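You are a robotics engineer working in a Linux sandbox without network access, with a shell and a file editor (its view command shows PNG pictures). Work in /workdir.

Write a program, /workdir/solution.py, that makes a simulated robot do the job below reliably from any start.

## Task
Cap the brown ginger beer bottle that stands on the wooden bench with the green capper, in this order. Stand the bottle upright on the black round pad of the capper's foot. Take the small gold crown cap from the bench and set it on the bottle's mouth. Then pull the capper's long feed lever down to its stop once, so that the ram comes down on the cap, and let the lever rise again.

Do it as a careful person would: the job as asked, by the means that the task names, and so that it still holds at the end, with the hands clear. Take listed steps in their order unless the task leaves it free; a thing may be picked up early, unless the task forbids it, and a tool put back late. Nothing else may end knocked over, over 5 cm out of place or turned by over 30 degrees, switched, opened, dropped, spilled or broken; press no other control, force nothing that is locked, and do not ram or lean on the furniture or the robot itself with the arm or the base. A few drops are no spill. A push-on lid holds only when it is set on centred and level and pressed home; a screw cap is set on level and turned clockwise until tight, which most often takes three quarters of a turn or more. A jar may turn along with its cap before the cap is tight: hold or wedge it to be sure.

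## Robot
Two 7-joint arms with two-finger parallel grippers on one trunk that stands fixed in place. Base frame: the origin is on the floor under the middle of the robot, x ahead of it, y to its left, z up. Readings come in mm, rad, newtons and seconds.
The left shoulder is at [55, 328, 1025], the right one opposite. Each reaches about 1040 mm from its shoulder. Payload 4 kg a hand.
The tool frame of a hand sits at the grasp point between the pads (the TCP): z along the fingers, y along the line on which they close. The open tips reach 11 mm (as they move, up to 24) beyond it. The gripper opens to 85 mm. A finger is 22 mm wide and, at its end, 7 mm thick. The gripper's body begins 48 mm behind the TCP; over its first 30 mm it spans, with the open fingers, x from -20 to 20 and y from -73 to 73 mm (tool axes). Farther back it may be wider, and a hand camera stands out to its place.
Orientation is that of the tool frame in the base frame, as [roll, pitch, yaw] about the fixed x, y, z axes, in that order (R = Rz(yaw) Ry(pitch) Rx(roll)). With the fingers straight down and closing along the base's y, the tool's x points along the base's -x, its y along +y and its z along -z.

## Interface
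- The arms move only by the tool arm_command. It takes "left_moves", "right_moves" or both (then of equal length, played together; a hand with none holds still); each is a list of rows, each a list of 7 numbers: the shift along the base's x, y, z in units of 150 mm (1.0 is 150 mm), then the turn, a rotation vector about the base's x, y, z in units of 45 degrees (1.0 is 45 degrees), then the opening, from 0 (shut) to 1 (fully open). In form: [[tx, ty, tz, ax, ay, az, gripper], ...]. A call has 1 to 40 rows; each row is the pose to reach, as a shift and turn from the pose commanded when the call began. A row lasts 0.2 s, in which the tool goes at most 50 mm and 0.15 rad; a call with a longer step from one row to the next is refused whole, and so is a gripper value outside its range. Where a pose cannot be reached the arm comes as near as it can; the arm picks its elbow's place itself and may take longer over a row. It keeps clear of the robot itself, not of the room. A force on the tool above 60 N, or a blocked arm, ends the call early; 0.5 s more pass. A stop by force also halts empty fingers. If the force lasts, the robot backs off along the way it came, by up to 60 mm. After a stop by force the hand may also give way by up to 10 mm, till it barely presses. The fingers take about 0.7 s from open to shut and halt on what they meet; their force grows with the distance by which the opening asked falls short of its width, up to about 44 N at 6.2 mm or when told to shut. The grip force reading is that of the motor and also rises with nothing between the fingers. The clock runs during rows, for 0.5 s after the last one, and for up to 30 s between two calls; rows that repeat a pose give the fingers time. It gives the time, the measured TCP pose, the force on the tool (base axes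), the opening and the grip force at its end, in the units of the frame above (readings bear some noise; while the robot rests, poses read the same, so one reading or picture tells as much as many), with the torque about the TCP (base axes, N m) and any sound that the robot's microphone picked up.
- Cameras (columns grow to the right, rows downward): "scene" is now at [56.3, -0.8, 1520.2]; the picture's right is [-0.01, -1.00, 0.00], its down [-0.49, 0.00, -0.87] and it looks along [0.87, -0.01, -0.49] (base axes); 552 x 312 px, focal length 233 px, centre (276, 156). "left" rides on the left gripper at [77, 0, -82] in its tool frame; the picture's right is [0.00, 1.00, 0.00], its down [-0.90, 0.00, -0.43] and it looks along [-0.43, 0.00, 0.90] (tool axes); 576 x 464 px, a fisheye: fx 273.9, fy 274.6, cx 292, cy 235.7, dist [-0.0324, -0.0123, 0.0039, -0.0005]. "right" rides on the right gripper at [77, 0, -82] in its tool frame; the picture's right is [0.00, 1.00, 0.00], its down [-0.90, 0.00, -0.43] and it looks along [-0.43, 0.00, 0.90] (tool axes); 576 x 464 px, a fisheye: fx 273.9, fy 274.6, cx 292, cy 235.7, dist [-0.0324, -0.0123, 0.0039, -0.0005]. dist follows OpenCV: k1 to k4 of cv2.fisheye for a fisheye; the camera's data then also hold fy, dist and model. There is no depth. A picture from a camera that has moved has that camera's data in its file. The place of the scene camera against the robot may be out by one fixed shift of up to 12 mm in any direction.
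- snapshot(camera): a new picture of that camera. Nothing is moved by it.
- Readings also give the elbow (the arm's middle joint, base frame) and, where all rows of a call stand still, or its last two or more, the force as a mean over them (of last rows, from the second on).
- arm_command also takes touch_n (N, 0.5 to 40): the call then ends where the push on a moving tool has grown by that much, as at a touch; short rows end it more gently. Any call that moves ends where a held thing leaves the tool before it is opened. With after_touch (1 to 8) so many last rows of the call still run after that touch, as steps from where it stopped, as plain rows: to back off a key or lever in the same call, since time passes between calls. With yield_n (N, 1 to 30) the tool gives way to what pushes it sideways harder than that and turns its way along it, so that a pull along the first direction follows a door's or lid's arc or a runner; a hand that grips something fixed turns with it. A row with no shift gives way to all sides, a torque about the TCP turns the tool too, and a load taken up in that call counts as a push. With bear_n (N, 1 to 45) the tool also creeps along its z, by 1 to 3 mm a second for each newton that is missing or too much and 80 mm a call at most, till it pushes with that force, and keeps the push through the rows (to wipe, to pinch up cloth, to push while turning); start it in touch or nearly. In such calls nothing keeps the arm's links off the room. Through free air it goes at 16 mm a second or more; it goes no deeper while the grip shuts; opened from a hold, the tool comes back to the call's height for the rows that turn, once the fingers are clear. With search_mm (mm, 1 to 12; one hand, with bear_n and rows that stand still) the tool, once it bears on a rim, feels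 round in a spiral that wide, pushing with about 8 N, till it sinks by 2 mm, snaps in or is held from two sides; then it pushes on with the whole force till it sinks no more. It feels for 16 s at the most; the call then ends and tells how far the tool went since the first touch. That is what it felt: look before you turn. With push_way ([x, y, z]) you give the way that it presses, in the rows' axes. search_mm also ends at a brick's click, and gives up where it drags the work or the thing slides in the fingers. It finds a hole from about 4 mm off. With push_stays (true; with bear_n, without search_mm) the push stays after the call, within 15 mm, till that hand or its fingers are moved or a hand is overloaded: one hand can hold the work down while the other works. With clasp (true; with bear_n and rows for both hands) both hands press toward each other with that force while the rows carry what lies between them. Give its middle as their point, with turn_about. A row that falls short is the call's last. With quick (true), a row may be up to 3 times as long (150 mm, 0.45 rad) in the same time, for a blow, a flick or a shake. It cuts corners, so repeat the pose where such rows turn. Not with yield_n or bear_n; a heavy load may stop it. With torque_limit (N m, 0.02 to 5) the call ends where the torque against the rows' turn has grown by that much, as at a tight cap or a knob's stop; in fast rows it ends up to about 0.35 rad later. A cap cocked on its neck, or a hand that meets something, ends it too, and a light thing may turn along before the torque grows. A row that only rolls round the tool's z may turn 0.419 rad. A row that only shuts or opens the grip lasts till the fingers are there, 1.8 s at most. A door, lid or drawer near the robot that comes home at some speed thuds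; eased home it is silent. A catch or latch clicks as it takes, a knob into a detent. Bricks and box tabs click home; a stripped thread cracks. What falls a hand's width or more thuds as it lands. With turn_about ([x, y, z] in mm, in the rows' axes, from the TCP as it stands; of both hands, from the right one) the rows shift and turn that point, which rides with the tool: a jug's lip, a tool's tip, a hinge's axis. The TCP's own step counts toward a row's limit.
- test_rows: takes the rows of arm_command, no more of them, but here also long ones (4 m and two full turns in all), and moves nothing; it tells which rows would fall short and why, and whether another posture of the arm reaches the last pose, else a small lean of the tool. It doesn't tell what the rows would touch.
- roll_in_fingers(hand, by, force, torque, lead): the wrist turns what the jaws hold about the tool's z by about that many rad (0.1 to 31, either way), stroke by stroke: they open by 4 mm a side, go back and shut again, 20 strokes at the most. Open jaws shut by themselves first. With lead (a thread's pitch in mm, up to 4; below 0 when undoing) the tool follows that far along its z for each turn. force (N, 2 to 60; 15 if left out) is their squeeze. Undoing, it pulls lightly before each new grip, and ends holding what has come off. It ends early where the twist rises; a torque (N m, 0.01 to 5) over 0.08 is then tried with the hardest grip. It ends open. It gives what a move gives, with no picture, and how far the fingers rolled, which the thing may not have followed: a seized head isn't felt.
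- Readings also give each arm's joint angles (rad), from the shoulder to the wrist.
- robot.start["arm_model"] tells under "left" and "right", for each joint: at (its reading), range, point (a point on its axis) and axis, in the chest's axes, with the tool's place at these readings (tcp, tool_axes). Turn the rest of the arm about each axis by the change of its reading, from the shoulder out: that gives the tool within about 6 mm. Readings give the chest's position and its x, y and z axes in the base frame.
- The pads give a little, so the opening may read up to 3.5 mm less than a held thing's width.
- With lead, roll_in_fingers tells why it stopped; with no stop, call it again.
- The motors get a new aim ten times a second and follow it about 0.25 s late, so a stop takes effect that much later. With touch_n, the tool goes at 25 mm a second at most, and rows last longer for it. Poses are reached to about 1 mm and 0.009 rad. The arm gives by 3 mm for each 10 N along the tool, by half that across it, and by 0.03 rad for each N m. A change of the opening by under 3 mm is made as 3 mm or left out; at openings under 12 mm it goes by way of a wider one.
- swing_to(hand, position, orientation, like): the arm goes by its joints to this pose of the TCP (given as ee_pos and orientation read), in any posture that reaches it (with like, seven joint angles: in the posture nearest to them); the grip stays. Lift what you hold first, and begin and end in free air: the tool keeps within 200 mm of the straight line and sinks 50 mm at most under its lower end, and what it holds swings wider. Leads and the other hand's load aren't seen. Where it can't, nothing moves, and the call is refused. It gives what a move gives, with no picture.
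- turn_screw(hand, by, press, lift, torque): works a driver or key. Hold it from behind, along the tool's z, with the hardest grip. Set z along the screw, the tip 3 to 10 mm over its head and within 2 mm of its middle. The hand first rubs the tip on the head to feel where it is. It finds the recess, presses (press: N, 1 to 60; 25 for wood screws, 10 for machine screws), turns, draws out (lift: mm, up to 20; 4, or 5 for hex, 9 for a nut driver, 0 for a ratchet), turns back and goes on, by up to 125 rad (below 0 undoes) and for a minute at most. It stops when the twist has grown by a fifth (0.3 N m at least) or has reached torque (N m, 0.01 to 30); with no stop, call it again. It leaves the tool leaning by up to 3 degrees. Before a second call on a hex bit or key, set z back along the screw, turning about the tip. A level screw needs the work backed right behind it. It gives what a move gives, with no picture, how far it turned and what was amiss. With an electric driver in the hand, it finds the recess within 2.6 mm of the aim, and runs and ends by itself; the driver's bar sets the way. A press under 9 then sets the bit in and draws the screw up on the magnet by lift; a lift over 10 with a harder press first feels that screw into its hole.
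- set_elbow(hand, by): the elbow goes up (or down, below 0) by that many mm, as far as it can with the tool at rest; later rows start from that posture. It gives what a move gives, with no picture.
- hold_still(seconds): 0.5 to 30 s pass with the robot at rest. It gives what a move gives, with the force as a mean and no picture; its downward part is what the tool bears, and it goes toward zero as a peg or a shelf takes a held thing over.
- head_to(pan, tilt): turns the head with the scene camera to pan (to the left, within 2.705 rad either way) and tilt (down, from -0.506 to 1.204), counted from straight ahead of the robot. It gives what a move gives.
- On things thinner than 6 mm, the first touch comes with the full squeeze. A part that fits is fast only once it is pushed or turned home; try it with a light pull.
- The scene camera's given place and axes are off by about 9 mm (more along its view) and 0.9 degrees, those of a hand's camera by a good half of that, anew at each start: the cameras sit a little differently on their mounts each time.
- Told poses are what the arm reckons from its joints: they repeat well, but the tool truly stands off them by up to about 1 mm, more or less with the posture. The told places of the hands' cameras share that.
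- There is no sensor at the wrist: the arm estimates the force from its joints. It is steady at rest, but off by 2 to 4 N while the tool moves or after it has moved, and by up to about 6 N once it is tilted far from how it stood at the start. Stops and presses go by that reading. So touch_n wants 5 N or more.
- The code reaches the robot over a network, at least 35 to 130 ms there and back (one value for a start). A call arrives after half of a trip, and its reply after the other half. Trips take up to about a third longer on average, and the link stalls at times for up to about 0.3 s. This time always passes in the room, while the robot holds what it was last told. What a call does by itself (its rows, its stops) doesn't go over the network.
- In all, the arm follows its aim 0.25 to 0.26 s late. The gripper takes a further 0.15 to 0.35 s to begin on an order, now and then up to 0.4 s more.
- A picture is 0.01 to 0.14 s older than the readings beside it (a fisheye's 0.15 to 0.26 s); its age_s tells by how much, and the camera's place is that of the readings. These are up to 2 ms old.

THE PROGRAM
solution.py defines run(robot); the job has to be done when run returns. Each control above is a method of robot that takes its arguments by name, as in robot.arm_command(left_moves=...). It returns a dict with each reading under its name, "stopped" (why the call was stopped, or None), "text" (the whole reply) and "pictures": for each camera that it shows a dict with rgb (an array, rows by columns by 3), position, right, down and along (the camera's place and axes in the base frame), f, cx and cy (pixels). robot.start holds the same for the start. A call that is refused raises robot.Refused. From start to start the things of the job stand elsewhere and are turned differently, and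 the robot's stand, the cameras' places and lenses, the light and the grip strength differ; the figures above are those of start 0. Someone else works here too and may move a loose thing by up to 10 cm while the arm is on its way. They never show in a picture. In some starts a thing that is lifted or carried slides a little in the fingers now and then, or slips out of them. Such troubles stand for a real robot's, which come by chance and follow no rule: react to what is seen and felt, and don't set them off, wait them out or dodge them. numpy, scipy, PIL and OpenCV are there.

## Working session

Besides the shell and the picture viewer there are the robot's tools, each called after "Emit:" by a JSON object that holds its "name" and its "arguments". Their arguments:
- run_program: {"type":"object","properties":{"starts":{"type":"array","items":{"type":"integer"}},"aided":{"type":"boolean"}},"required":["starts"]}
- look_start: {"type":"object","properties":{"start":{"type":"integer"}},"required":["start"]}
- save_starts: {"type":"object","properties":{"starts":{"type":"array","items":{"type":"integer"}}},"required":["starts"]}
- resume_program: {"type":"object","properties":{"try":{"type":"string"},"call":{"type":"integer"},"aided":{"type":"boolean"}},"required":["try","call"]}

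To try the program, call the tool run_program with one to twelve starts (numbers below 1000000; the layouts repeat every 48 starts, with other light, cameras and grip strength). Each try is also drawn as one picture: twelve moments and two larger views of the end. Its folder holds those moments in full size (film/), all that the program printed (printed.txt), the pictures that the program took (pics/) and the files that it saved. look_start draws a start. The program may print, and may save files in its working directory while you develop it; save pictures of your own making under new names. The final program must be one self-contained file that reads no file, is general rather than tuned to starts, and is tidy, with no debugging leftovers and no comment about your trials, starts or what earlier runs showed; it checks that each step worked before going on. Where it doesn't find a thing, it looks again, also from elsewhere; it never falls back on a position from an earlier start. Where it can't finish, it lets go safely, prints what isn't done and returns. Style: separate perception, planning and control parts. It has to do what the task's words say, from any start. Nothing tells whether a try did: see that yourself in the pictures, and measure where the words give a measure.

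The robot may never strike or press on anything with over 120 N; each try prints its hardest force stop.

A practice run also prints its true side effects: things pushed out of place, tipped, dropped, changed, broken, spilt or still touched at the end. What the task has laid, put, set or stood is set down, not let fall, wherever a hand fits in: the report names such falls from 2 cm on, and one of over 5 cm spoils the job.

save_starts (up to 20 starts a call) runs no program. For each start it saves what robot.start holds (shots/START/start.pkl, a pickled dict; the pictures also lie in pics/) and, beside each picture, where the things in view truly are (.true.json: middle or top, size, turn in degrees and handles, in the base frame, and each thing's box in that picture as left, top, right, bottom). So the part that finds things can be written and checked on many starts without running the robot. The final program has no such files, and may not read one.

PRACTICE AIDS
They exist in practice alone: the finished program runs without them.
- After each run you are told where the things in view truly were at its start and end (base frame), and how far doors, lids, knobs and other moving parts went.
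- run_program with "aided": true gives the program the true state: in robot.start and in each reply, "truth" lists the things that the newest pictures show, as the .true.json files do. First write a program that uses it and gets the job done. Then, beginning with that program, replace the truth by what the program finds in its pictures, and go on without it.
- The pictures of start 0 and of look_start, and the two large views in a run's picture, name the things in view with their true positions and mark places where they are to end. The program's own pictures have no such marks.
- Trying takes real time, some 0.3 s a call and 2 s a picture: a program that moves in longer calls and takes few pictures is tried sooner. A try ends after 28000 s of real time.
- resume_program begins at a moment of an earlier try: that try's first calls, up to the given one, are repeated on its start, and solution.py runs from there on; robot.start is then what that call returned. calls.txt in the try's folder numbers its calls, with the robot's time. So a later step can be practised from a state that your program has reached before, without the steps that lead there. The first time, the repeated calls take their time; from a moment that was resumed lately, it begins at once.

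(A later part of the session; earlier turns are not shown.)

```bash
cd /workdir; cat src/c_perception.py
```

```text
# ======================================================================== perception

HAND_CAMERA = Pose(np.array([77.0, 0.0, -82.0]), turn([0, -0.4436, 0]) @ turn([0, 0, np.pi / 2]))


def soft(x, width):
    return 0.5 + 0.5 * np.tanh(x / width)


class View:
    """A picture and its camera. mount holds the camera's shift, turn and zoom against what is told."""

    def __init__(self, picture, mount=None):
        self.rgb = np.asarray(picture["rgb"], np.float32)
        self.told = Pose(np.array(picture["position"], float),
                         unit([picture["right"], picture["down"], picture["along"]]).T)
        self.focal = np.array([picture["f"], picture.get("fy", picture["f"])], float)
        self.centre = np.array([picture["cx"], picture["cy"]], float) - 0.5
        self.lens = picture.get("dist")
        self.mount = np.zeros(7) if mount is None else mount

    @cached_property
    def tool(self):
        """The pose of the hand that bears this camera."""
        return placed(HAND_CAMERA.p, self.told.p, self.told.R @ HAND_CAMERA.R.T)

    def camera(self, mount=None):
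        mount = self.mount if mount is None else mount
        return self.told.carry(Pose(mount[:3], turn(mount[3:6])))

    def project(self, points, mount=None):
        """Pixels (column, row) of points in the base frame; far outside for what lies behind."""
        local = self.camera(mount).local(points)
        across, depth = local[..., :2], local[..., 2:]
        if self.lens is None:
            flat = across / np.maximum(depth, 1e-3)
        else:
            off_axis = np.linalg.norm(across, axis=-1, keepdims=True) + 1e-9
            angle = np.minimum(np.arctan2(off_axis, depth), 1.5)
            flat = across / off_axis * angle * (1 + angle ** 2 * np.polyval(self.lens[::-1], angle ** 2))
        return self.centre + (1 + (self.mount if mount is None else mount)[6]) * self.focal * flat

    def shows(self, pixels, border=2):
        inside = ((pixels > border) & (pixels < np.array(self.rgb.shape[1::-1]) - 1 - border)).all(-1)
        if self.lens is not None:
            inside &= np.linalg.norm(pixels - self.centre, axis=-1) < 282 - border
        return inside

    def read(self, image, pixels):
        return ndimage.map_coordinates(image, [pixels[..., 1], pixels[..., 0]], order=1, mode="nearest")

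    def look_up(self, image, points):
        """The image's values where the points fall, and zero where they are out of the picture."""
        pixels = self.project(points)
        return self.read(image, pixels) * self.shows(pixels)

    @cached_property
    def logs(self):
        return np.log(cv2.GaussianBlur(self.rgb, (0, 0), 0.7) + 12).transpose(2, 0, 1)

    @cached_property
    def green(self):
        r, g, b = self.logs
        return soft(g - r - 0.02, 0.07) * soft(g - b - 0.25, 0.1) * soft(1.25 - g + b, 0.15) * soft(4.95 - g, 0.2)

    @cached_property
    def blue(self):
        r, g, b = self.logs
        return soft(b - r - 0.4, 0.2) * soft(g - r - 0.15, 0.15)

    @cached_property
    def gold(self):
        r, g, b = self.logs
        return soft(g - b - 1.0, 0.25) * soft(0.42 - r + g, 0.08) * soft(r - g - 0.02, 0.08) * soft(g - 3.8, 0.25)

    @cached_property
    def brown(self):
        r, g, b = self.logs
        return soft(r - g - 0.27, 0.1) * soft(4.15 - g, 0.25)


def landmarks():
    """Groups of points (site frame) by which the capper is told: colour, weight, height, places."""
    def grid(xs, ys):
        return np.array(list(itertools.product(xs, ys)), float)
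    sides = np.vstack([grid([-110, -60, 0, 60], [-85, 85]), grid([-170, 140], [-30, 30])])
    return [("green", 2.0, FOOT_Z, np.vstack([grid([-115, -85, -55], [-30, 0, 30]), grid([55, 85], [-22, 22])])),
            ("green", -0.5, FOOT_Z, grid([-14, 14], [-14, 14])),
            ("green", -1.0, FOOT_Z, sides),
            ("green", 1.0, 1275.0, grid([-5, 20, 50, 75], [0])),
            ("green", -0.5, 1275.0, grid([-90, 160], [0])),
            ("blue", 0.3, 912.0, grid([-95, -40, 15], [305, 515])),
            ("blue", 0.3, 1000.0, grid([-40], [305, 515])),
            ("blue", 0.3, 1140.0, grid([-40], [305, 515])),
            ("blue", 0.6, 1277.0, grid([-40], [310, 350, 470, 510]))]


def site_at(x, y, yaw):
    return Pose(np.array([x, y, 0.0]), turn([0, 0, yaw]))


def find_capper(views):
    """The likeliest site frame, its score, and the score of the best rival."""
    cell, rim = 12.0, 50
    xs, ys = np.arange(-400, 1300, cell), np.arange(-1200, 1200, cell)
    plane = np.stack(np.meshgrid(xs, ys, [0.0], indexing="ij"), -1)[:, :, 0]
    yaws = np.radians(np.arange(-180, 180, 3))
    scores = np.zeros((len(yaws), len(xs), len(ys)), np.float32)
    for colour, weight, z, places in landmarks():
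        layer = sum(view.look_up(getattr(view, colour), plane + z * UP) for view in views)
        layer = np.pad(weight / len(places) * ndimage.gaussian_filter(layer, 0.7), rim)
        for score, yaw in zip(scores, yaws):
            for i, j in np.round(places @ turn([0, 0, yaw])[:2, :2].T / cell).astype(int) + rim:
                score += layer[i:i + len(xs), j:j + len(ys)]
    k, i, j = np.unravel_index(np.argmax(scores), scores.shape)
    best = scores[k, i, j]
    alike = np.abs((yaws - yaws[k] + np.pi) % (2 * np.pi) - np.pi) < 0.3
    scores[alike, max(i - 6, 0):i + 7, max(j - 6, 0):j + 7] = 0
    shifts = np.arange(-21, 22, 3.0)
    tries = np.array(list(itertools.product(xs[i] + shifts, ys[j] + shifts, yaws[k] + shifts / 200)))
    axes, fine = turn(tries[:, 2:] * UP), np.zeros(len(tries))
    for colour, weight, z, places in landmarks():
        points = places @ axes[:, :, :2].transpose(0, 2, 1) + (tries * [1, 1, 0] + z * UP)[:, None]
        fine += weight * sum(view.look_up(getattr(view, colour), points).mean(1) for view in views)
    return site_at(*np.average(tries, 0, np.exp(25 * (fine / fine.max() - 1)))), best, scores.max()


class Solid:
    """A profile (radius, height; from the bottom up) swept round an axis, or round a convex core.

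    blend weighs red, green and blue so that the solid comes out brighter than what lies around it.
    """

    def __init__(self, profile, blend, core=((0.0, 0.0),), spacing=4.0, shown=None):
        self.profile, self.blend, self.shown = np.array(profile, float), np.array(blend, np.float32), shown
        self.spacing, core, radius = spacing, np.array(core, float), self.profile[:, 0].max()
        angles = np.linspace(0, 2 * np.pi, max(24, int(2 * np.pi * radius / spacing)), endpoint=False)
        outward = np.column_stack([np.cos(angles), np.sin(angles)])
        rings = [np.hstack([core[np.argmax(outward @ core.T, axis=1)], outward])]
        for a, b in zip(core, np.roll(core, -1, 0)) if len(core) > 1 else ():
            along = np.linspace(a, b, int(np.linalg.norm(b - a) / spacing))[1:-1]
            rings.append(np.hstack([along, np.tile(unit(b - a)[::-1] * [1, -1], (len(along), 1))]))
        self.ring, self.round = np.vstack(rings), len(core) == 1
        rise = np.diff(self.profile, axis=0)
        self.slopes = np.concatenate([[-np.pi / 2], np.arctan2(-rise[:, 0], rise[:, 1]), [np.pi / 2]])

    def outline(self, eye):
        """Points on the outline as seen from eye, and the surface's normals there (own frame)."""
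        parts = []
        for (r, z), low, high in zip(self.profile, self.slopes, self.slopes[1:]):
            outward = self.ring[:, 2:]
            flat = self.ring[:, :2] + r * outward
            slope = np.arctan(-((eye[:2] - flat) * outward).sum(1) / (eye[2] - z + 1e-6))
            keep = (slope >= low) & (slope <= high)
            parts.append(np.column_stack([flat, np.full(len(flat), z), np.cos(slope)[:, None] * outward,
                                          np.sin(slope)])[keep])
        for a, b, slope in zip(self.profile, self.profile[1:], self.slopes[1:]) if self.round else ():
            count = int(np.linalg.norm(b - a) / self.spacing + 0.5)
            r, z = (a + (np.arange(count)[:, None] + 0.5) / max(count, 1) * (b - a)).T
            cosine = (r - np.tan(slope) * (eye[2] - z)) / np.linalg.norm(eye[:2])
            for side in (-1, 1):
                angle = np.arctan2(eye[1], eye[0]) + side * np.arccos(np.clip(cosine, -1, 1))
                outward = np.column_stack([np.cos(angle), np.sin(angle)])
                parts.append(np.column_stack([r[:, None] * outward, z, np.cos(slope) * outward,
                                              np.full(count, np.sin(slope))])[np.abs(cosine) < 1])
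        found = np.vstack(parts)
        found = found[self.shown(found)] if self.shown else found
        return found[:, :3], found[:, 3:]


class Lines:
    """Straight pieces of outline (start, end, a way outward), each with its mirror image in y."""

    def __init__(self, lines, blend):
        self.blend = np.array(blend, np.float32)
        rows = [(point * flip, np.subtract(b, a) * flip, np.multiply(out, flip))
                for a, b, out in lines for flip in ([1, 1, 1], [1, -1, 1])
                for point in np.linspace(a, b, int(np.linalg.norm(np.subtract(b, a)) / 1.5) + 2)]
        self.points, self.tangents, self.outward = np.array(rows, float).transpose(1, 0, 2)

    def outline(self, eye):
        normals = unit(np.cross(self.tangents, eye - self.points))
        return self.points, normals * np.sign((normals * self.outward).sum(1, keepdims=True))


FOOT = Solid([(30.6, 908.6), (30.6, FOOT_Z - 2), (28.6, FOOT_Z)], (-1, 1, 0),
             core=[(-103.7, -25.7), (75, -7.8), (75, 7.8), (-103.7, 25.7)], spacing=5.0,
             shown=lambda p: p[:, 0] < 68)
PAD = Solid([(35.4, FOOT_Z), (35.4, PAD_Z)], (0, -0.6, 0))
BOTTLE = Solid([(30, 0), (30, 120), (13, 172), (12.6, 208), (12.2, BOTTLE_HEIGHT)], (0.3, -0.5, -0.15), shown=lambda p: p[:, 2] > 45)
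CAP = Solid([(16.3, 0), (16.3, 1), (14, CAP_HEIGHT)], (0, 0.6, -1), spacing=1.5)


@dataclass
class Edges:
    """Points of a solid's outline, and where a picture shows the edges that go with them."""
    points: np.ndarray
    pixels: np.ndarray
    normals: np.ndarray
    weights: np.ndarray


def find_edges(view, solid, pose, reach, mount=None, inside=None):
    """Look across the solid's outline, by up to reach pixels, for the steepest edges."""
    points, normals = solid.outline(pose.local(view.camera(mount).p))
    pixels = view.project(pose.apply(points), mount)
    normals = unit(view.project(pose.apply(points + 0.3 * normals), mount) - pixels + 1e-9)
    keep = view.shows(pixels, reach + 2)
    points, pixels, normals = points[keep], pixels[keep], normals[keep]
    steps = np.arange(-reach - 4, reach + 4.1, 0.5)
    lines = pixels[:, None] + steps[:, None] * normals[:, None]
    sideways = normals[:, None, ::-1] * [1, -1]
    image = view.rgb @ solid.blend
    profile = np.mean([view.read(image, lines + k * sideways) for k in (-1, 0, 1)], 0)
    fall = -2 * ndimage.gaussian_filter1d(profile, 1.5, order=1, mode="nearest")
    merit = fall if inside is None else fall * view.read(inside, lines - 2.5 * normals[:, None])
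    peak = (fall >= np.roll(fall, 1, 1)) & (fall >= np.roll(fall, -1, 1)) & (np.abs(steps) <= reach)
    merit = merit * peak * (1 - 0.4 * (steps / reach) ** 2)
    rows, k = np.arange(len(points)), np.clip(np.argmax(merit, axis=1), 1, len(steps) - 2)
    before, at, after = fall[rows, k - 1], fall[rows, k], fall[rows, k + 1]
    offset = steps[k] + 0.25 * np.clip((before - after) / np.minimum(before - 2 * at + after, -1e-6), -1, 1)
    return Edges(points, pixels + offset[:, None] * normals, normals, np.clip(merit[rows, k] / 2.5 - 0.4, 0, 1))


@dataclass
class Sighting:
    """A solid in a view. place and mount give its pose and the camera's mount for the unknowns."""
    view: View
    solid: Solid
    place: object
    inside: np.ndarray = None
    mount: object = lambda unknowns: None
    swell: int = -1


def fit(sightings, guess, spread, reaches):
    """The unknowns at which the outlines lie best on the pictures' edges.

    spread tells how far each unknown may stand from its guess; a sighting's swell names the
    unknown by which its edges seem to lie outward (pixels). Also returns, for each sighting,
    the share of its outline that then lies on an edge.
    """
    def misfits(x):
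        return [((s.view.project(s.place(x).apply(e.points), s.mount(x)) - e.pixels) * e.normals).sum(1) + x[s.swell]
                for s, e in zip(sightings, edges)]
    guess, spread = np.array(guess, float), np.array(spread, float)
    x = guess.copy()
    for reach in reaches:
        edges = [find_edges(s.view, s.solid, s.place(x), reach, s.mount(x), s.inside) for s in sightings]
        strength = np.concatenate([e.weights for e in edges])
        for scale in np.geomspace(reach, max(0.6, reach / 5), 4):
            off = np.concatenate(misfits(x))
            slopes = np.array([(np.concatenate(misfits(x + 0.01 * step)) - off) / 0.01 for step in np.diag(spread)])
            weighed = slopes * strength / (1 + (off / scale) ** 2) ** 2 / max(EDGE_DOUBT, scale) ** 2
            x -= spread * np.linalg.solve(weighed @ slopes.T + np.eye(len(x)), weighed @ off + (x - guess) / spread)
    return x, [((np.abs(off) < 1.5) * e.weights).sum() / max(len(off), 12) for off, e in zip(misfits(x), edges)]


EDGE_DOUBT = 1.0
```

```bash
cd /workdir; cat src/d_plan.py src/e_control.py
```

```text
# ======================================================================== planning

GOOD_ROOM = 32.0
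LEAST_ROOM = 4.0
LEAST_LEEWAY = 0.1
WRIST_TO_TCP = 310.0

BOTTLE_GRIP_HEIGHT = 85.0
BOTTLE_IN_HAND = np.array([0.0, 0.0, 3.0])
BOTTLE_LIFT = 31.0
CAP_PITCH = np.radians(29.0)
CAP_OPENING = 48.0
CAP_LIFT = 32.0
CAP_NOSE_UP = np.radians(16.0)
CAP_STAND_OFF = 48.0
LEVER_OPENING = 60.0
LEVER_IN_HAND = np.array([0.0, 0.0, 4.0])


@dataclass
class Sketch:
    """One way to do a step: named key poses of the tool, and how little it is liked."""
    keys: dict
    cost: float
    choice: tuple

    @property
    def first(self):
        return next(iter(self.keys.values()))


@dataclass
class Leg:
    """The way from one key pose to the next: how often to check it, and what the hand may come near."""
    samples: int
    opening: float
    near: tuple = ()
    without: tuple = ()


@dataclass
class Task:
    sketches: list
    legs: list


@dataclass
class Plan:
    hand: str
    sketch: Sketch
    posture: np.ndarray
    room: float
    score: float
    trail: np.ndarray = None


def appraise(arm, sketches, q, legs):
    """Track each sketch from its first posture in q, as the arm would.

    legs gives the number of samples and the space from each key to the next. Returns the
    indices of the sketches that get through, their least room and their merit.
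    """
    rows = np.arange(len(sketches))
    if not len(rows):
        return rows, rows, rows
    p = np.array([[key.p for key in s.keys.values()] for s in sketches])
    R = np.array([[key.R for key in s.keys.values()] for s in sketches])
    room, ease = legs[0][1].clearance(q), arm.ease(q)
    for k, (samples, space) in enumerate(legs):
        twist = rotvec(R[:, k + 1] @ R[:, k].transpose(0, 2, 1))
        for part in np.arange(1, samples + 1) / samples:
            aim = p[rows, k] + part * (p[rows, k + 1] - p[rows, k])
            after, reached = arm.solve(q, aim, turn(part * twist[rows]) @ R[rows, k], 3)
            reached &= np.abs(after - q).max(1) < 0.6
            room, ease = np.minimum(room, space.clearance(after)), np.minimum(ease, arm.ease(after))
            keep = reached & (room > LEAST_ROOM) & (ease > LEAST_LEEWAY)
            rows, q, room, ease = rows[keep], after[keep], room[keep], ease[keep]
            if not len(rows):
                return rows, room, room
    merit = np.minimum(room, GOOD_ROOM) + 50 * np.minimum(ease, 0.3) - [sketches[i].cost for i in rows]
    return rows, room, merit


def rank(hand, arm, sketches, legs, now, rng, seeds=9):
    """Plans for the sketches, best first."""
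    def in_reach(sketch):
        wrists = np.array([key.p - WRIST_TO_TCP * key.R[:, 2] for key in sketch.keys.values()])
        apart = np.linalg.norm(wrists - arm.points[1], axis=1)
        return 245 < apart.min() and apart.max() < 728
    sketches = [s for s in sketches if in_reach(s)]
    if not sketches:
        return []
    which, q = first_postures(arm, [s.first for s in sketches], now, rng, seeds)
    rows, room, merit = appraise(arm, [sketches[i] for i in which], q, legs)
    score = merit - 1.5 * np.abs(q[rows] - now).max(1)
    return [Plan(hand, sketches[which[rows[i]]], q[rows[i]], room[i], score[i]) for i in np.argsort(-score)[:80]]


def first_postures(arm, poses, now, rng, seeds):
    """Some postures for each pose, and the index of the pose for each; like poses share theirs."""
    p, R = np.array([pose.p for pose in poses]), np.array([pose.R for pose in poses])
    tags = np.round(np.hstack([p, 100 * R.reshape(-1, 9)]))
    _, leaders, group = np.unique(tags, axis=0, return_index=True, return_inverse=True)
    tries = 3 * seeds
    leaders = np.repeat(leaders, tries)
    q = rng.uniform(arm.low + 0.3, arm.high - 0.3, (len(leaders), 7))
    q[:, 1] *= 0.6
    q[::tries] = now
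    q, reached = arm.solve(q, p[leaders], R[leaders], 25)
    q = (q + np.pi) % (2 * np.pi) - np.pi
    elbow_up = arm.forward(q)[2][:, 3, 2] > arm.points[1, 2] - 60
    good = (reached & elbow_up & (arm.ease(q) > LEAST_LEEWAY)).reshape(-1, tries)
    picks = [(i, g * tries + k) for i, g in enumerate(group.ravel()) for k in np.flatnonzero(good[g])[:seeds]]
    picks = np.array(picks, int).reshape(-1, 2)
    return picks[:, 0], q[picks[:, 1]]


class Router:
    """A tree of the ways that one arm can take from its present posture.

    The arm answers any motion of its tool with the least motion of its joints. So along each
    branch the tool goes as on a straight line in joint space, and the joints are tracked the
    way the arm will move them.
    """

    WISHED_ROOM = 55.0
    NEEDED_ROOM = 16.0

    def __init__(self, space, start, rng):
        self.space, self.arm, self.rng = space, space.arm, rng
        self.trails = [start[None]]
        self.nodes, self.costs, self.rooms = start[None], np.zeros(1), space.clearance(start)

    def grow(self, sources, targets, goals=False):
        """Add branches from the source nodes toward the targets.

        Returns for each its new node (or -1) and whether the tool got there.
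        """
        first, n = self.nodes[sources], len(sources)
        q, room, cost = first.copy(), self.rooms[sources], self.costs[sources]
        span, part = np.abs(targets - first).max(1) + 1e-9, np.zeros(n)
        end_room = self.space.clearance(targets) - 4 if goals else np.full(n, np.inf)
        steps, alive = [[] for _ in range(n)], np.arange(n)
        while len(alive):
            stride = np.clip(room[alive] / 800, 0.02, 0.08)
            ahead = np.minimum(1, part[alive] + stride / span[alive])
            p, R, _, _ = self.arm.forward(first[alive] + ahead[:, None] * (targets - first)[alive])
            after, fine = self.arm.solve(q[alive], p, R, 2)
            moved, free = np.abs(after - q[alive]).max(1), self.space.clearance(after)
            needed = np.minimum(self.rooms[0] - 1.5 + 40 * np.linalg.norm(after - self.nodes[0], axis=1),
                                end_room[alive] + 40 * (1 - ahead) * span[alive])
            fine &= free >= np.minimum(needed, self.NEEDED_ROOM)
            fine &= (moved < 1.7 * stride) & (self.arm.ease(after) > np.minimum(LEAST_LEEWAY, self.arm.ease(q[alive])))
            alive = alive[fine]
            q[alive], room[alive], part[alive] = after[fine], free[fine], ahead[fine]
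            cost[alive] += moved[fine] * (1 + (np.maximum(self.WISHED_ROOM - free[fine], 0) / 9) ** 2)
            for i in alive:
                steps[i].append(q[i].copy())
            alive = alive[part[alive] < 1]
        kept = np.array([len(s) > 3 for s in steps]) & (room > self.NEEDED_ROOM + 6) | (part >= 1)
        new = np.where(kept, len(self.nodes) + np.cumsum(kept) - 1, -1)
        self.trails += [np.vstack([self.trails[sources[i]], *steps[i]]) for i in np.flatnonzero(kept)]
        self.nodes = np.vstack([self.nodes, q[kept]])
        self.costs, self.rooms = np.append(self.costs, cost[kept]), np.append(self.rooms, room[kept])
        return new, part >= 1

    def explore(self, goals, count):
        """Branch out at random, mostly on the way to the goals. Returns the new nodes."""
        rng = self.rng
        a = self.nodes[rng.integers(len(self.nodes), size=count) * (rng.random(count) < 0.6)]
        b = goals[rng.integers(len(goals), size=count)]
        share = rng.random((count, 1)) * (rng.random((count, 1)) < 0.7)
        targets = a + share * (b - a) + rng.choice([0.25, 0.5, 0.9], (count, 1)) * rng.normal(size=(count, 7))
        targets = np.clip(targets, self.arm.low + 0.25, self.arm.high - 0.25)
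        apart = np.abs(targets[:, None] - self.nodes).max(2)
        new, _ = self.grow(np.argmin(2 * apart + 0.5 * self.costs, axis=1), targets)
        return new[new >= 0]

    def arrivals(self, goals, count=110):
        """Round by round, the nodes at which the tool has come to a goal's pose, and those goals."""
        sources, which = np.zeros(len(goals), int), np.arange(len(goals))
        while True:
            new, there = self.grow(sources, goals[which], goals=True)
            yield new[there], which[there]
            fresh = self.explore(goals, count)
            sources = self.rng.choice(fresh, count) if len(fresh) else np.zeros(count, int)
            apart = np.abs(self.nodes[sources, None] - goals).max(2)
            which = np.argmin(apart + 1.5 * self.rng.random(apart.shape), axis=1)


def route(space, now, plans, legs, rng, rounds=12):
    """The best of the plans that the arm can get to, with the trail of postures that leads there."""
    router, best = Router(space, now, rng), None
    arrivals = router.arrivals(np.array([plan.posture for plan in plans]))
    for k, (nodes, which) in zip(range(rounds), arrivals):
        sketches = [plans[i].sketch for i in which]
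        for i, room, merit in zip(*appraise(space.arm, sketches, router.nodes[nodes], legs)):
            score = merit - 0.6 * router.costs[nodes[i]]
            if best is None or score > best.score:
                best = Plan(plans[0].hand, sketches[i], router.nodes[nodes[i]], room, score, router.trails[nodes[i]])
        if best and best.score > plans[0].score - 2.5 * k:
            break
    return best


def survey_keys(choice):
    """Key poses (site frame) from which a hand's camera sees the capper's foot, rolled three ways."""
    azimuth, pitch, roll, distance = choice
    def view(more_pitch, more_roll, nearer):
        R = attitude(azimuth, pitch + more_pitch) @ turn([0, 0, roll + more_roll])
        return placed([0, 0, distance - nearer], [-20, 0, PAD_Z], R)
    return {"first": view(0.1, -0.9, 0), "second": view(-0.1, 0, 0), "third": view(0.1, 0.9, 40)}


def bottle_keys(foot, choice):
    """Key poses (site frame) that take the bottle from where its foot stands to the pad."""
    take, put, pitch, draw = choice
    def held(point, azimuth):
        return placed(BOTTLE_IN_HAND, point + BOTTLE_GRIP_HEIGHT * UP, attitude(azimuth, pitch))
    high = BENCH_Z + BOTTLE_LIFT
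    lifted = np.array([foot[0], foot[1], high])
    grip, stood = held(foot, take), held(PAD_Z * UP, put)
    return {"look": grip.shifted(-110 * heading(take) + 160 * UP),
            "near": grip.shifted(-66 * heading(take) + 8 * UP),
            "grip": grip,
            "lifted": held(lifted, take),
            "drawn": held(lifted - draw * heading(take), take),
            "before": held(high * UP - 75 * heading(put), put),
            "over": held(high * UP, put),
            "stood": stood,
            "out": stood.shifted(-66 * heading(put) + 8 * UP),
            "clear": stood.shifted(-110 * heading(put) + 90 * UP)}


def cap_in_hand():
    """Where the middle of the cap's lower rim is to lie in the tool frame."""
    corner = np.array([-11.0, 0.0, finger_reach(2 * CAP_RADIUS)])
    return corner + attitude(0.0, CAP_PITCH).T @ np.array([-3.0, 0.0, -0.5])


def cap_keys(cap, choice):
    """Key poses (site frame) that take the cap from where it lies to the bottle's mouth."""
    take, put, draw = choice
    local = cap_in_hand()
    grip = placed(local, cap, attitude(take, CAP_PITCH))
    lifted = grip.shifted((BENCH_Z + CAP_LIFT - cap[2]) * UP)
    mouth = (PAD_Z + BOTTLE_HEIGHT) * UP
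    level, raised = attitude(put, CAP_PITCH), attitude(put, CAP_PITCH - CAP_NOSE_UP)
    seated = placed(local, mouth - CAP_DEPTH * UP, level)
    return {"look": grip.shifted(60 * UP - 25 * heading(take)),
            "grip": grip,
            "lifted": lifted,
            "drawn": lifted.shifted(-draw * heading(take) + 10 * UP),
            "below": placed(local, (BENCH_Z + CAP_LIFT + 20) * UP - 120 * heading(put), level),
            "facing": placed(local, mouth + 2 * UP - CAP_STAND_OFF * heading(put), raised),
            "over": placed(local, mouth + 2 * UP, raised),
            "seated": seated,
            "clear": seated.shifted(-90 * heading(put))}


def lever_frame(angle):
    """The lever's grip, pulled down by angle: x out along the lever, z against the pull."""
    lean = LEVER_REST + angle
    out = np.array([-np.sin(lean), 0.0, np.cos(lean)])
    back = np.array([np.cos(lean), 0.0, np.sin(lean)])
    return Pose(LEVER_PIVOT + LEVER_GRIP * out, np.column_stack([out, np.cross(back, out), back]))


def lever_hold(angle, choice):
    around, lean, roll = choice
    R = turn([around, 0, 0]) @ turn([0, lean, 0]) @ turn([0, 0, roll])
    return lever_frame(angle).carry(placed(LEVER_IN_HAND, np.zeros(3), R))


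def lever_keys(choice):
    """Key poses (site frame) that take the lever's grip and pull it down."""
    grip = lever_hold(0.0, choice)
    keys = {"look": grip.shifted(-85 * grip.R[:, 2]), "grip": grip}
    for k in range(1, 4):
        keys[f"pull {k}"] = lever_hold(k / 3 * LEVER_STROKE, choice)
    return keys


class Planner:
    """Chooses the way of taking hold, the posture and the way there for each step."""

    def __init__(self, arms, site, posture_of):
        self.arms, self.site, self.posture_of = arms, site, posture_of
        self.doubt = 15.0
        self.bottle = None
        self.rng = np.random.default_rng(0)

    def space(self, hand, leg, alone=False, more=()):
        obstacles = dict(WORKSHOP)
        if self.bottle is None:
            obstacles["bottle"] = [block((-282, 120), (-450, 420), (BENCH_Z, PAD_Z + BOTTLE_HEIGHT))]
        else:
            obstacles["bottle"] = bottle_blocks(self.site.local(self.bottle))
        far = [b for name, blocks in obstacles.items() if name not in leg.near + leg.without for b in blocks]
        near = [b for name in leg.near for b in obstacles[name]]
        other = other_hand(hand)
        other_arm = None if alone else self.arms[other].spheres(self.posture_of(other), FULL_OPENING)
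        return Space(self.arms[hand], self.site, far + list(more), near, other_arm, leg.opening, self.doubt)

    def tracks(self, hand, task, alone=False):
        return [(leg.samples, self.space(hand, leg, alone)) for leg in task.legs]

    def sketch(self, keys, cost, choice):
        return Sketch({name: self.site.carry(pose) for name, pose in keys.items()}, cost, choice)

    def options(self, hand, task):
        return rank(hand, self.arms[hand], task.sketches, self.tracks(hand, task, True), self.posture_of(hand), self.rng)

    def plan(self, hand, task, options, alone):
        space = self.space(hand, Leg(0, task.legs[0].opening), alone)
        return route(space, self.posture_of(hand), options, self.tracks(hand, task, alone), self.rng)

    def sweep(self, plan):
        """The spheres that a plan's arm passes through."""
        arm, q = self.arms[plan.hand], plan.posture[None]
        postures = list(plan.trail[::2])
        for pose in interpolate(list(plan.sketch.keys.values()), 40, 0.15):
            q, _ = arm.solve(q, pose.p[None], pose.R[None], 3)
            postures.append(q[0])
        middles, radii = arm.spheres(np.array(postures), FULL_OPENING)
        coarse = radii > 18
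        return middles[:, coarse].reshape(1, -1, 3), np.tile(radii[coarse] + 10, len(postures))

    def make_way(self, plan):
        """A trail that takes the other arm out of a plan's way, or None."""
        hand, sweep = other_hand(plan.hand), self.sweep(plan)
        now = self.posture_of(hand)
        router = Router(self.space(hand, Leg(0, FULL_OPENING)), now, self.rng)
        best, score = None, -np.inf
        for k in range(10):
            for node in router.explore(router.nodes, 110):
                gap = apart(*router.arm.spheres(router.nodes[node], FULL_OPENING), *sweep)[0]
                merit = min(gap, 110) / 8 + min(router.rooms[node], 70) / 10 - router.costs[node]
                if gap > 45 and merit > score:
                    best, score = router.trails[node], merit
            if score > 17 - 1.5 * k:
                break
        return best

    def survey_task(self):
        choices = [(np.radians(azimuth), np.radians(pitch), np.radians(roll), distance)
                   for azimuth in range(-75, 76, 15) for roll in (0, 90, 180, 270)
                   for pitch, distance in ((45, 370), (58, 330))]
        sketches = [self.sketch(survey_keys(c), 4 * abs(c[0]), c) for c in choices if not self.hides_pad(c[0])]
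        return Task(sketches, 2 * [Leg(5, FULL_OPENING)])

    def hides_pad(self, azimuth):
        if self.bottle is None:
            return False
        foot = self.site.local(self.bottle)
        line = np.linspace(45, 200, 8)[:, None] * -heading(azimuth)
        return np.linalg.norm((line - foot)[:, :2], axis=1).min() < 75

    def bottle_sketch(self, choice):
        keys = bottle_keys(self.site.local(self.bottle), choice)
        way = [keys[name].apply(BOTTLE_IN_HAND) for name in ("lifted", "drawn", "before", "over")]
        axis = np.concatenate([np.linspace(a, b, 12) for a, b in zip(way, way[1:])])
        tall = [b for name in ("fruit press", "can crusher", "column", "walls") for b in WORKSHOP[name]]
        room = np.min([distance_to(axis + rise * UP, tall) for rise in (-45, 0, 45)], 0) - BOTTLE_RADIUS
        if room.min() < min(LEAST_ROOM, room[0] - 0.5):
            return None
        take, put, _, draw = choice
        return self.sketch(keys, max(0.0, 16 - room[6:].min()) + 3 * abs(put) + 2 * abs(take - put) + draw / 40, choice)

    def bottle_task(self):
        choices = [(np.radians(take), np.radians(put), np.radians(pitch), draw)
                   for take in range(-135, 136, 15) for put in (-50, -25, 0, 25, 50)
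                   for pitch in (12, 27) for draw in (0, 90) if abs(take - put) <= 90]
        holding = dict(opening=2 * BOTTLE_RADIUS, near=("bell",), without=("bottle",))
        leaving = dict(opening=FULL_OPENING, near=("bell",), without=("bottle",))
        legs = [Leg(4, FULL_OPENING), Leg(2, FULL_OPENING, without=("bottle",)), Leg(1, **holding), Leg(2, **holding),
                Leg(8, **holding), Leg(2, **holding), Leg(1, **leaving), Leg(2, **leaving), Leg(2, **leaving)]
        return Task([s for s in map(self.bottle_sketch, choices) if s], legs)

    def cap_sketch(self, cap, choice):
        take, put, draw = choice
        cost = 7 * abs(put) + 2 * abs(take - put) + draw / 40
        return self.sketch(cap_keys(self.site.local(cap), choice), cost, choice)

    def cap_task(self, cap):
        choices = [(np.radians(take), np.radians(put), draw)
                   for take in range(-135, 136, 15) for put in (-50, -35, -20, 0, 20, 35)
                   for draw in (0, 110) if abs(take - put) <= 100]
        low = dict(opening=CAP_OPENING, near=("bench", "foot", "bottle"))
        carrying = dict(opening=2 * CAP_RADIUS, near=("bench", "foot"))
        capping = dict(opening=2 * CAP_RADIUS, near=("bottle", "bell", "head"))
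        legs = [Leg(2, **low), Leg(1, **low), Leg(3, **carrying), Leg(8, **carrying), Leg(5, **capping),
                Leg(2, **capping), Leg(2, **capping), Leg(2, **capping)]
        return Task([self.cap_sketch(cap, c) for c in choices], legs)

    def lever_task(self):
        choices = [(np.radians(around), np.radians(lean), roll) for around in range(-90, 91, 15)
                   for lean in (0, -20, -40, -55) for roll in (0.0, np.pi)]
        sketches = [self.sketch(lever_keys(c), 5 * abs(np.cos(c[0])) + 4 * abs(c[1]), c) for c in choices]
        return Task(sketches, [Leg(2, LEVER_OPENING, without=("lever",))] + 3 * [Leg(3, 24.0, without=("lever",))])


# ======================================================================== control

class Driver:
    """Moves the arms and keeps track of what they were told and what they report."""

    def __init__(self, robot):
        self.robot, self.reading = robot, robot.start
        self.aim = {hand: self.pose(hand) for hand in HANDS}
        self.opening = {hand: min(self.width(hand), FULL_OPENING) for hand in HANDS}

    def pose(self, hand):
        return Pose(np.array(self.reading[f"{hand}_ee_pos"], float),
                    Rotation.from_euler("xyz", self.reading[f"{hand}_orientation"]).as_matrix())

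    def posture(self, hand):
        return np.array(self.reading[f"{hand}_joint angles"], float)

    def force(self, hand):
        return np.array(self.reading[f"{hand}_wrist_force"], float)

    def width(self, hand):
        return self.reading[f"{hand}_gripper_width"]

    def rows(self, hand, poses):
        start, grip = self.aim[hand], self.opening[hand] / FULL_OPENING
        return [[*map(float, (pose.p - start.p) / 150), *map(float, rotvec(pose.R @ start.R.T) / (np.pi / 4)), grip]
                for pose in poses]

    def send(self, hand, poses, **options):
        """Play the poses, one for each row. Returns why the arm stopped early, or None."""
        for k in range(0, len(poses), 40):
            part = poses[k:k + 40]
            self.reading = self.robot.arm_command(**{f"{hand}_moves": self.rows(hand, part)}, **options)
            self.aim[hand] = self.pose(hand) if self.reading["stopped"] else part[-1]
            if self.reading["stopped"]:
                return self.reading["stopped"]
        return None

    def move(self, hand, *keys, speed=120.0, **options):
        """Go straight through the key poses at the given speed (mm/s)."""
        poses = interpolate([self.aim[hand], *keys], 0.2 * speed, min(0.12, speed / 900))
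        return self.send(hand, poses, **options)

    def grip(self, hand, opening):
        self.opening[hand] = opening
        self.send(hand, [self.aim[hand]])
        return self.width(hand)

    def rest(self, seconds=0.5):
        self.reading = self.robot.hold_still(seconds=seconds)

    def picture(self, camera):
        return self.robot.snapshot(camera=camera)["pictures"][camera]
```

```bash
cd /workdir; for f in dev/xlib2.py dev/e6.py dev/mk.sh dev/data.py dev/t_cal.py dev/t_geo2.py dev/sheet.py dev/chain.py; do echo "#### $f"; cat $f; done; ls runs
```

```text
#### dev/xlib2.py
import pickle,time
np.set_printoptions(precision=2,suppress=True,linewidth=170)
class Spy:
    def __init__(s,robot): s.r=robot; s.start=robot.start; s.Refused=robot.Refused; s.log=[]; s.last=robot.start
    def __getattr__(s,n):
        def f(**kw):
            r=getattr(s.r,n)(**kw); s.log.append((n,r))
            if 'left_ee_pos' in r: s.last=r
            if r.get('truth'): s.truth=r['truth']
            return r
        return f
class X:
    def __init__(s,robot):
        s.spy=Spy(robot); s.d=Driver(s.spy); d=robot.start
        s.spy.truth=d.get('truth') or robot.snapshot(camera='scene')['truth']
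        s.spy.log.append(('start',d))
        f=s.T('bottle capper foot'); s.site=Pose(np.array(f['top'][:2]+[0.]),turn([0,0,np.radians(f['yaw']+90)]))
        model=d.get('arm_model') or pickle.load(open('/workdir/shots/0/start.pkl','rb'))['arm_model']
        s.pl=Planner({h:Arm(model[h],Pose(np.array([0,0,1024.8]),np.eye(3))) for h in HANDS},s.site,s.d.posture)
        s.known={}; s.note('start'); s.pl.bottle=s.foot('ginger beer bottle'); s.elb=[]
    def T(s,n): return next((t for t in s.spy.truth if t['name']==n),None)
    def foot(s,n):
        t=s.known[n]; return np.array(t['centre'][:2]+[t['foot_top_z'][0]])
    def note(s,tag,h=None):
        for n in ('ginger beer bottle','crown cap'):
            t=s.T(n)
            if not t: continue
            old=s.known.get(n); s.known[n]=t
            if h and s.d.opening[h]==0 and np.linalg.norm(s.d.pose(h).local(t['centre']))<45:
                now=s.d.pose(h).local(t['centre'])
                if 'shut' not in tag and np.linalg.norm(now-s.inhand)>1.8: print('   SLID',tag,n[-6:],s.inhand.round(),now.round(),t['tilt'],s.d.width(h))
                s.inhand=now
            elif old and tag not in('b out','l done','final') and np.linalg.norm(np.subtract(old['centre'],t['centre']))>3:
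                print('   MOVED',tag,n[-6:],s.site.local(old['centre']).round(),'->',s.site.local(t['centre']).round(),'tilt',t['tilt'],'hand at',h and round(np.linalg.norm(s.d.pose(h).p-old['centre'])))
    def shot(s,h,tag):
        s.d.picture(h); s.spy.log[-1]=(tag,s.spy.log[-1][1]); s.note(tag,h)
    def say(s,h,tag):
        r=s.d.reading; print(f"[{len(s.spy.log)}] {tag}: t={r['time_s']} p={s.site.local(s.d.pose(h).p)} aim={s.site.local(s.d.aim[h].p)} F={s.site.R.T@s.d.force(h)} w={s.d.width(h)} gf={r[h+'_finger_force']} {r['stopped'] or ''}")
    def follow(s,h,trail):
        arm=s.pl.arms[h]; errs=[]
        for k in range(1,len(trail),14):
            part=trail[k:k+14]; why=s.d.move(h,*map(arm.pose,part),speed=200)
            errs.append(round(float(np.abs(s.d.posture(h)-part[-1]).max()),2)); E=arm.forward(np.array([s.d.posture(h),part[-1]]))[2][:,3]; s.elb.append(round(float(np.linalg.norm(E[0]-E[1]))))
            if why: print('STOP',why); raise Setback(why)
            if errs[-1]>0.12: print('   off',errs,s.d.posture(h),part[-1]); return False
        return True
    def reach(s,task,hands=HANDS,prefer=None):
        for attempt in range(5):
            best=None
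            O={h:s.pl.options(h,task) for h in hands}
            for h in sorted([h for h in hands if O[h]],key=lambda h:-O[h][0].score-8*(h==prefer)):
                for alone in (False,True):
                    P=s.pl.plan(h,task,O[h],alone)
                    if P:
                        sc=P.score+8*(h==prefer)-6*alone
                        if best is None or sc>best[0]: best=(sc,P,alone)
                        if P.score>O[h][0].score-8: break
                if best and best[0]>25: break
            if not best: raise Setback('no plan')
            _,P,alone=best; print(f"{P.hand[0]}{P.room:.0f}{'A' if alone else ''}",end=' ')
            if alone:
                w=s.pl.make_way(P)
                if w is None: raise Setback('no way')
                if not s.follow(other_hand(P.hand),w): continue
            if abs(s.d.opening[P.hand]-task.legs[0].opening)>1: s.d.grip(P.hand,task.legs[0].opening)
            if s.follow(P.hand,P.trail): return P
        raise Setback('lost')
    def save(s): print('elbow',sorted(s.elb)[-4:]); pickle.dump((s.site.R,s.site.p,s.spy.log),open('log.pkl','wb'))
#### dev/e6.py
def run(robot):
    x=X(robot); d=x.d; pl=x.pl; B='ginger beer bottle'; C='crown cap'
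    try:
        t=x.site.apply([-80,0,1000])-[0,0,1520]; x.spy.head_to(pan=float(np.arctan2(t[1],t[0])),tilt=0.7); d.picture('scene'); x.spy.log[-1]=('head',x.spy.log[-1][1])
        P=x.reach(pl.survey_task(),prefer='left'); h=P.hand
        for n,k in P.sketch.keys.items(): d.move(h,k); x.shot(h,'survey')
        pl.doubt=0
        for _ in range(3):
            pl.bottle=x.foot(B); P=x.reach(pl.bottle_task(),prefer=h); h=P.hand; k=P.sketch.keys
            x.shot(h,'b look')
            if np.linalg.norm(pl.bottle-x.foot(B))>3: continue
            d.move(h,k['near']); x.shot(h,'b near')
            if np.linalg.norm(pl.bottle-x.foot(B))<3: break
            d.move(h,k['look'])
        d.move(h,k['grip'],speed=60); x.shot(h,'b grip'); d.grip(h,0); x.shot(h,'b shut')
        d.move(h,k['lifted'],speed=60); x.shot(h,'b lifted')
        d.move(h,k['drawn'],k['before'],speed=90); x.shot(h,'b before')
        if d.width(h)<50: print('LOST BOTTLE'); return
        d.move(h,k['over'],speed=60); x.shot(h,'b over')
        d.move(h,k['stood'].shifted(-5*UP),speed=15,touch_n=6)
        d.grip(h,85); d.move(h,k['out']); x.shot(h,'b out'); d.move(h,k['clear']); x.shot(h,'b clear')
        pl.bottle=x.foot(B)
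        for _ in range(3):
            cap=x.foot(C); P=x.reach(pl.cap_task(cap),prefer=h); h=P.hand; k=P.sketch.keys
            x.shot(h,'c look')
            if np.linalg.norm(cap-x.foot(C))>3: continue
            d.move(h,k['grip'].shifted(10*UP),speed=60); x.shot(h,'c hover')
            if np.linalg.norm(cap-x.foot(C))<3: break
            d.move(h,k['look'])
        d.move(h,k['grip'].shifted(-6*UP),speed=10,touch_n=6)
        d.move(h,d.aim[h].shifted(1.3*UP)); d.grip(h,0); x.shot(h,'c shut')
        d.move(h,k['lifted'],speed=60); x.shot(h,'c lifted')
        d.move(h,k['drawn'],k['below']); x.shot(h,'c below')
        d.move(h,k['facing'].shifted(-35*x.site.R@heading(P.sketch.choice[1]))); x.shot(h,'c far')
        d.move(h,k['facing']); x.shot(h,'c facing')
        if d.width(h)<25: print('LOST CAP'); return
        t=x.known[C]; held=d.pose(h).local(t['centre'])+k['seated'].R.T@(-3.5*UP)
        mouth=x.foot(B)+BOTTLE_HEIGHT*UP
        d.move(h,placed(held,mouth+2*UP,k['over'].R),speed=40); x.shot(h,'c over')
        seated=placed(held,mouth-CAP_DEPTH*UP,k['seated'].R)
        d.move(h,seated.shifted(3*UP),speed=30); d.move(h,seated.shifted(-5*UP),speed=10,touch_n=5); x.shot(h,'c seated')
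        d.grip(h,46); d.move(h,k['clear'],speed=60); x.shot(h,'c clear'); print('cap',x.site.local(x.known[C]['centre']),x.known[C]['tilt'],'bottle',x.site.local(x.foot(B)))
        P=x.reach(pl.lever_task(),prefer=h); h=P.hand; k=P.sketch.keys; x.shot(h,'l look')
        hold=lambda a: x.site.carry(lever_hold(np.radians(a),P.sketch.choice))
        d.move(h,k['grip'],speed=60); d.grip(h,0); F0=d.force(h)
        d.move(h,*[hold(a) for a in range(3,46,3)],speed=80); out=[]
        for a in (48,51,53,55,57,59,61,63):
            why=d.move(h,hold(a),speed=40); lf=x.site.carry(lever_frame(np.radians(a)))
            g=x.site.local(d.pose(h).apply(LEVER_IN_HAND))-LEVER_PIVOT; F=lf.R.T@(d.force(h)-F0)
            out.append(f"{a}:{np.degrees(np.arctan2(-g[0],g[2])-LEVER_REST):.1f}/{F[2]:.0f}")
            if why or F[2]>42: break
        print(' '.join(out[-5:]),why)
        d.move(h,*[hold(b) for b in range(a,0,-3)],hold(0),speed=80); d.grip(h,60); d.move(h,k['look']); x.shot(h,'l done')
        P=x.reach(Task([pl.sketch({'a':q,'b':q},abs(a),(a,)) for a in np.radians(range(-60,61,15)) for q in [placed([0,0,100],[0,0,1135],attitude(a,0.5))]],[Leg(1,60)]),prefer=h); x.shot(P.hand,'final')
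    except Setback as e: print('SETBACK',e)
    finally: x.save()
#### dev/mk.sh
#!/bin/bash
cd /workdir; cat src/a_head.py src/b_model.py src/d_plan.py src/e_control.py dev/xlib2.py dev/$1.py > solution.py
#### dev/data.py
import pickle,glob,os,sys,json
import numpy as np
sys.path.insert(0,'/workdir/dev')
exec(''.join(open(f'/workdir/src/{n}.py').read() for n in('a_head','b_model','c_perception') if os.path.exists(f'/workdir/src/{n}.py')),globals())
np.set_printoptions(precision=2,suppress=True,linewidth=170)
from viz import hcat,vcat
def runs(pat='01[01]_*'): return sorted(os.path.basename(os.path.dirname(p)) for p in glob.glob(f'/workdir/runs/{pat}/log.pkl'))
def pics(run):
    """list of dicts: tag,name,pic,tool(Pose),truth(dict),reading ; true site"""
    Rw,o,log=pickle.load(open(f'/workdir/runs/{run}/log.pkl','rb')); out=[]; last=None; known={}
    for tag,r in log:
        if 'left_ee_pos' in r: last=r
        T={}
        for t in r.get('truth') or []: T.setdefault(t['name'],t)
        known={**known,**T}
        for n,c in r.get('pictures',{}).items():
            tool=None if n=='scene' else Pose(np.array(last[n+'_ee_pos']),Rotation.from_euler('xyz',last[n+'_orientation']).as_matrix())
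            out.append(dict(tag=tag,name=n,pic=c,tool=tool,truth=known,seen=T,reading=last))
    return Pose(o,Rw),out
def foot_of(t): return np.array(t['centre'][:2]+[t['foot_top_z'][0]])
#### dev/t_cal.py
from data import *
def draw(view,items,sc=2,box=None):
    im=cv2.resize(view.rgb[:,:,::-1].astype(np.uint8),None,fx=sc,fy=sc,interpolation=cv2.INTER_CUBIC); allp=[]
    for solid,pose,inside in items:
        e=find_edges(view,solid,pose,3,None,inside); px=view.project(pose.apply(e.points)); allp.append(px)
        for p,q,w in zip(px,e.pixels,e.weights):
            if w>0.3: cv2.circle(im,tuple(np.round((q+0.5)*sc-0.5).astype(int).tolist()),1,(0,0,255),-1)
            im[tuple(np.round((p[::-1]+0.5)*sc-0.5).astype(int))]=(255,255,0)
    P=np.vstack(allp)
    if not len(P): return im[:50,:50]
    lo=np.maximum((P.min(0)-10)*sc,0).astype(int); hi=((P.max(0)+10)*sc).astype(int)
    return im[lo[1]:hi[1],lo[0]:hi[0]]
def calib(views,site,reaches=(12,6,3,2.5),zoom=0.003):
    def place(x): return site.carry(site_at(*x[:3]))
    S=[Sighting(v,s,place,ins,lambda x:x[3:10],k) for v in views for s,ins,k in((FOOT,v.green,10),(PAD,None,11))]
    x,q=fit(S,np.zeros(12),[15,15,0.05,3,3,6,.006,.006,.006,zoom,0.3,0.3],reaches)
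    return x,q,place(x)
def hand_views(L,tags,mount=None,name=None):
    return [View(e['pic'],mount) for e in L if e['tag'] in tags and e['name']!='scene' and name in(None,e['name'])]
if __name__=='__main__':
    ims=[]
    for run in runs():
        site,L=pics(run); m=np.zeros(7); V=hand_views(L,('survey',),m)
        if not V: continue
        x,q,P=calib(V,site); m[:]=x[3:10]
        print(run[4:].ljust(8),x[:2],f'{np.degrees(x[2]):.2f}',x[3:6],np.degrees(x[6:9]),f'{100*x[9]:.2f}',x[10:],np.round(q,1))
        if len(ims)<6: ims+=[draw(v,[(FOOT,P,v.green),(PAD,P,None)],3) for v in V]
    cv2.imwrite('/workdir/pics/a.png',vcat([hcat(ims[:3]),hcat(ims[3:6])]))
#### dev/t_geo2.py
from data import *
from t_cal import hand_views,draw
def fingers(g):
    zt,w,yi,yo,yb=g
    return Lines([((w,yi+1.5,zt),(w,yi+5.2,zt),(0,0,1)),((8,yi,zt),(-8,yi,zt),(0,-1,0)),((-w,yi+0.1*(yb-yi),zt-4),(-w,yb,zt-33),(0,-1,0)),
      ((w,yo,zt-2),(w,yo,zt-7),(0,1,0))],(-.2,-.2,-.1))
D=[]
for run in runs():
    site,L=pics(run); V=hand_views(L,('survey',))
    if V: D.append((run,site,V))
for s in range(36):
    d=pickle.load(open(f'/workdir/shots/{s}/start.pkl','rb'))
    for h in HANDS: D.append((s,None,[View(d['pictures'][h])]))
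sp=np.array([15,15,0.05,3,3,6,.006,.006,.006,0.003,0.3,0.3,0.3])
def sight(site,V,F):
    S=[Sighting(v,F,lambda x,v=v:v.tool,None,lambda x:x[3:10],12) for v in V]
    if site: S+=[Sighting(v,s,lambda x:site.carry(site_at(*x[:3])),ins,lambda x:x[3:10],k) for v in V for s,ins,k in((FOOT,v.green,10),(PAD,None,11))]
    return S
g=np.array([9.5,10.6,42,48.8,42.])
for it in range(4):
    F=fingers(g); A=np.zeros((5,5)); b=np.zeros(5); X=[];Q=[]
    for name,site,V in D:
        S=sight(site,V,F); x,q=fit(S,np.zeros(13),sp,(22,14,7,3,2.5)); X.append(x); Q.append(np.mean(q[:len(V)]))
        if Q[-1]<0.5: continue
        E=[find_edges(s.view,s.solid,s.place(x),2.5,s.mount(x),s.inside) for s in S]
        def res(z):
            G=fingers(g+z[:5]); xx=x+z[5:]*sp
            if len(G.points)!=len(F.points): raise SystemExit('count')
            out=[]
            for s,e in zip(S,E):
                P=e.points
                if s.solid is F: P=G.points[[np.argmin(np.abs(F.points-p).sum(1)) for p in P]]
                out.append(((s.view.project(s.place(xx).apply(P),s.mount(xx))-e.pixels)*e.normals).sum(1)+xx[s.swell])
            return np.concatenate(out+[xx/sp])
        r=res(np.zeros(18)); w=np.concatenate([e.weights for e in E]+[np.ones(13)]); w[:-13]/=(1+(r[:-13]/0.6)**2)**2
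        J=np.array([(res(1e-4*d)-r)/1e-4 for d in np.eye(18)]).T; H=J.T@(w[:,None]*J); t=J.T@(w*r)
        K=H[:5,5:]@np.linalg.inv(H[5:,5:]); A+=H[:5,:5]-K@H[5:,:5]; b+=t[:5]-K@t[5:]
    g=g-np.linalg.solve(A,b); print(g,np.sqrt(np.diag(np.linalg.inv(A))),np.percentile(Q,[5,20,50]))
Y=np.array(X); Y[:,[2,6,7,8]]*=57.3; Y[:,9]*=100; print(np.column_stack([Y,Q])[:11]); print(Y[:11].mean(0)); print(Y[11:].mean(0)); print(Y[11:].std(0))
#### dev/sheet.py
import sys; sys.path.insert(0,'/workdir/dev')
from viz import *
run=sys.argv[1]; tags=sys.argv[2].split(','); sc=float(sys.argv[3]) if len(sys.argv)>3 else 0.75
C=[c for c in load(run) if c['tag'] in tags]
ims=[]
for c in C:
    im=cv2.resize(np.ascontiguousarray(c['rgb'][:,:,::-1]),None,fx=sc,fy=sc,interpolation=cv2.INTER_AREA); cv2.putText(im,c['tag'],(4,14),0,0.5,(0,255,255),1); ims.append(im)
n=int(1320/(576*sc))
cv2.imwrite('/workdir/pics/sheet.png',vcat([hcat(ims[i:i+n]) for i in range(0,len(ims),n)]))
#### dev/chain.py
from feas import *
def run_keys(pl,h,P,legs):
    arm=pl.arms[h]; q=P.posture[None]; K=list(P.sketch.keys.values())
    for p in interpolate(K,15,0.05): q,_=arm.solve(q,p.p[None],p.R[None],2)
    return q[0]
def step(pl,name,plans,legs,opening):
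    out=[]
    for h in HANDS:
        t=time.time(); P=plans(h)
        if not P: out.append(None); print(f'  {name}{h[0]} none'.ljust(46),end=''); continue
        R=route(pl.space(h,opening,alone=True),pl.postures[h],P,legs(h,True),pl.rng)
        out.append(R)
        if R: 
            cl=pl.space(h,opening,alone=True).clearance(R.trail)
            print(f'  {name}{h[0]} ideal {P[0].score:4.0f}/{P[0].room:3.0f} got {R.score:4.0f}/{R.room:3.0f} n{len(R.trail):3d} c{cl[min(12,len(cl)-1):].min():3.0f} {time.time()-t:4.1f}s'.ljust(46),end='')
        else: print(f'  {name}{h[0]} ideal {P[0].score:4.0f}/{P[0].room:3.0f} NO ROUTE {time.time()-t:4.1f}s'.ljust(46),end='')
        if R and R.score>25: break
    print()
    out=[o for o in out if o]
    if not out: return
    R=max(out,key=lambda r:r.score); pl.postures[R.hand]=run_keys(pl,R.hand,R,legs)
for s in map(int,sys.argv[1:]):
    pl,c=setup(s); print(s,end='')
    step(pl,'B',pl.bottle_plans,pl.bottle_legs,85)
    pl.bottle=pl.site.apply([0,0,923])
    step(pl,'C',lambda h:pl.cap_plans(h,c),pl.cap_legs,48)
    step(pl,'L',pl.lever_plans,pl.lever_legs,60)
002_start1
004_start10
005_start2
006_start2
007_start2
008_start11
009_start11
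010_start22
010_start3
011_start48
011_start49
011_start52
011_start54
011_start58
011_start61
011_start64
011_start73
011_start75
011_start80
```

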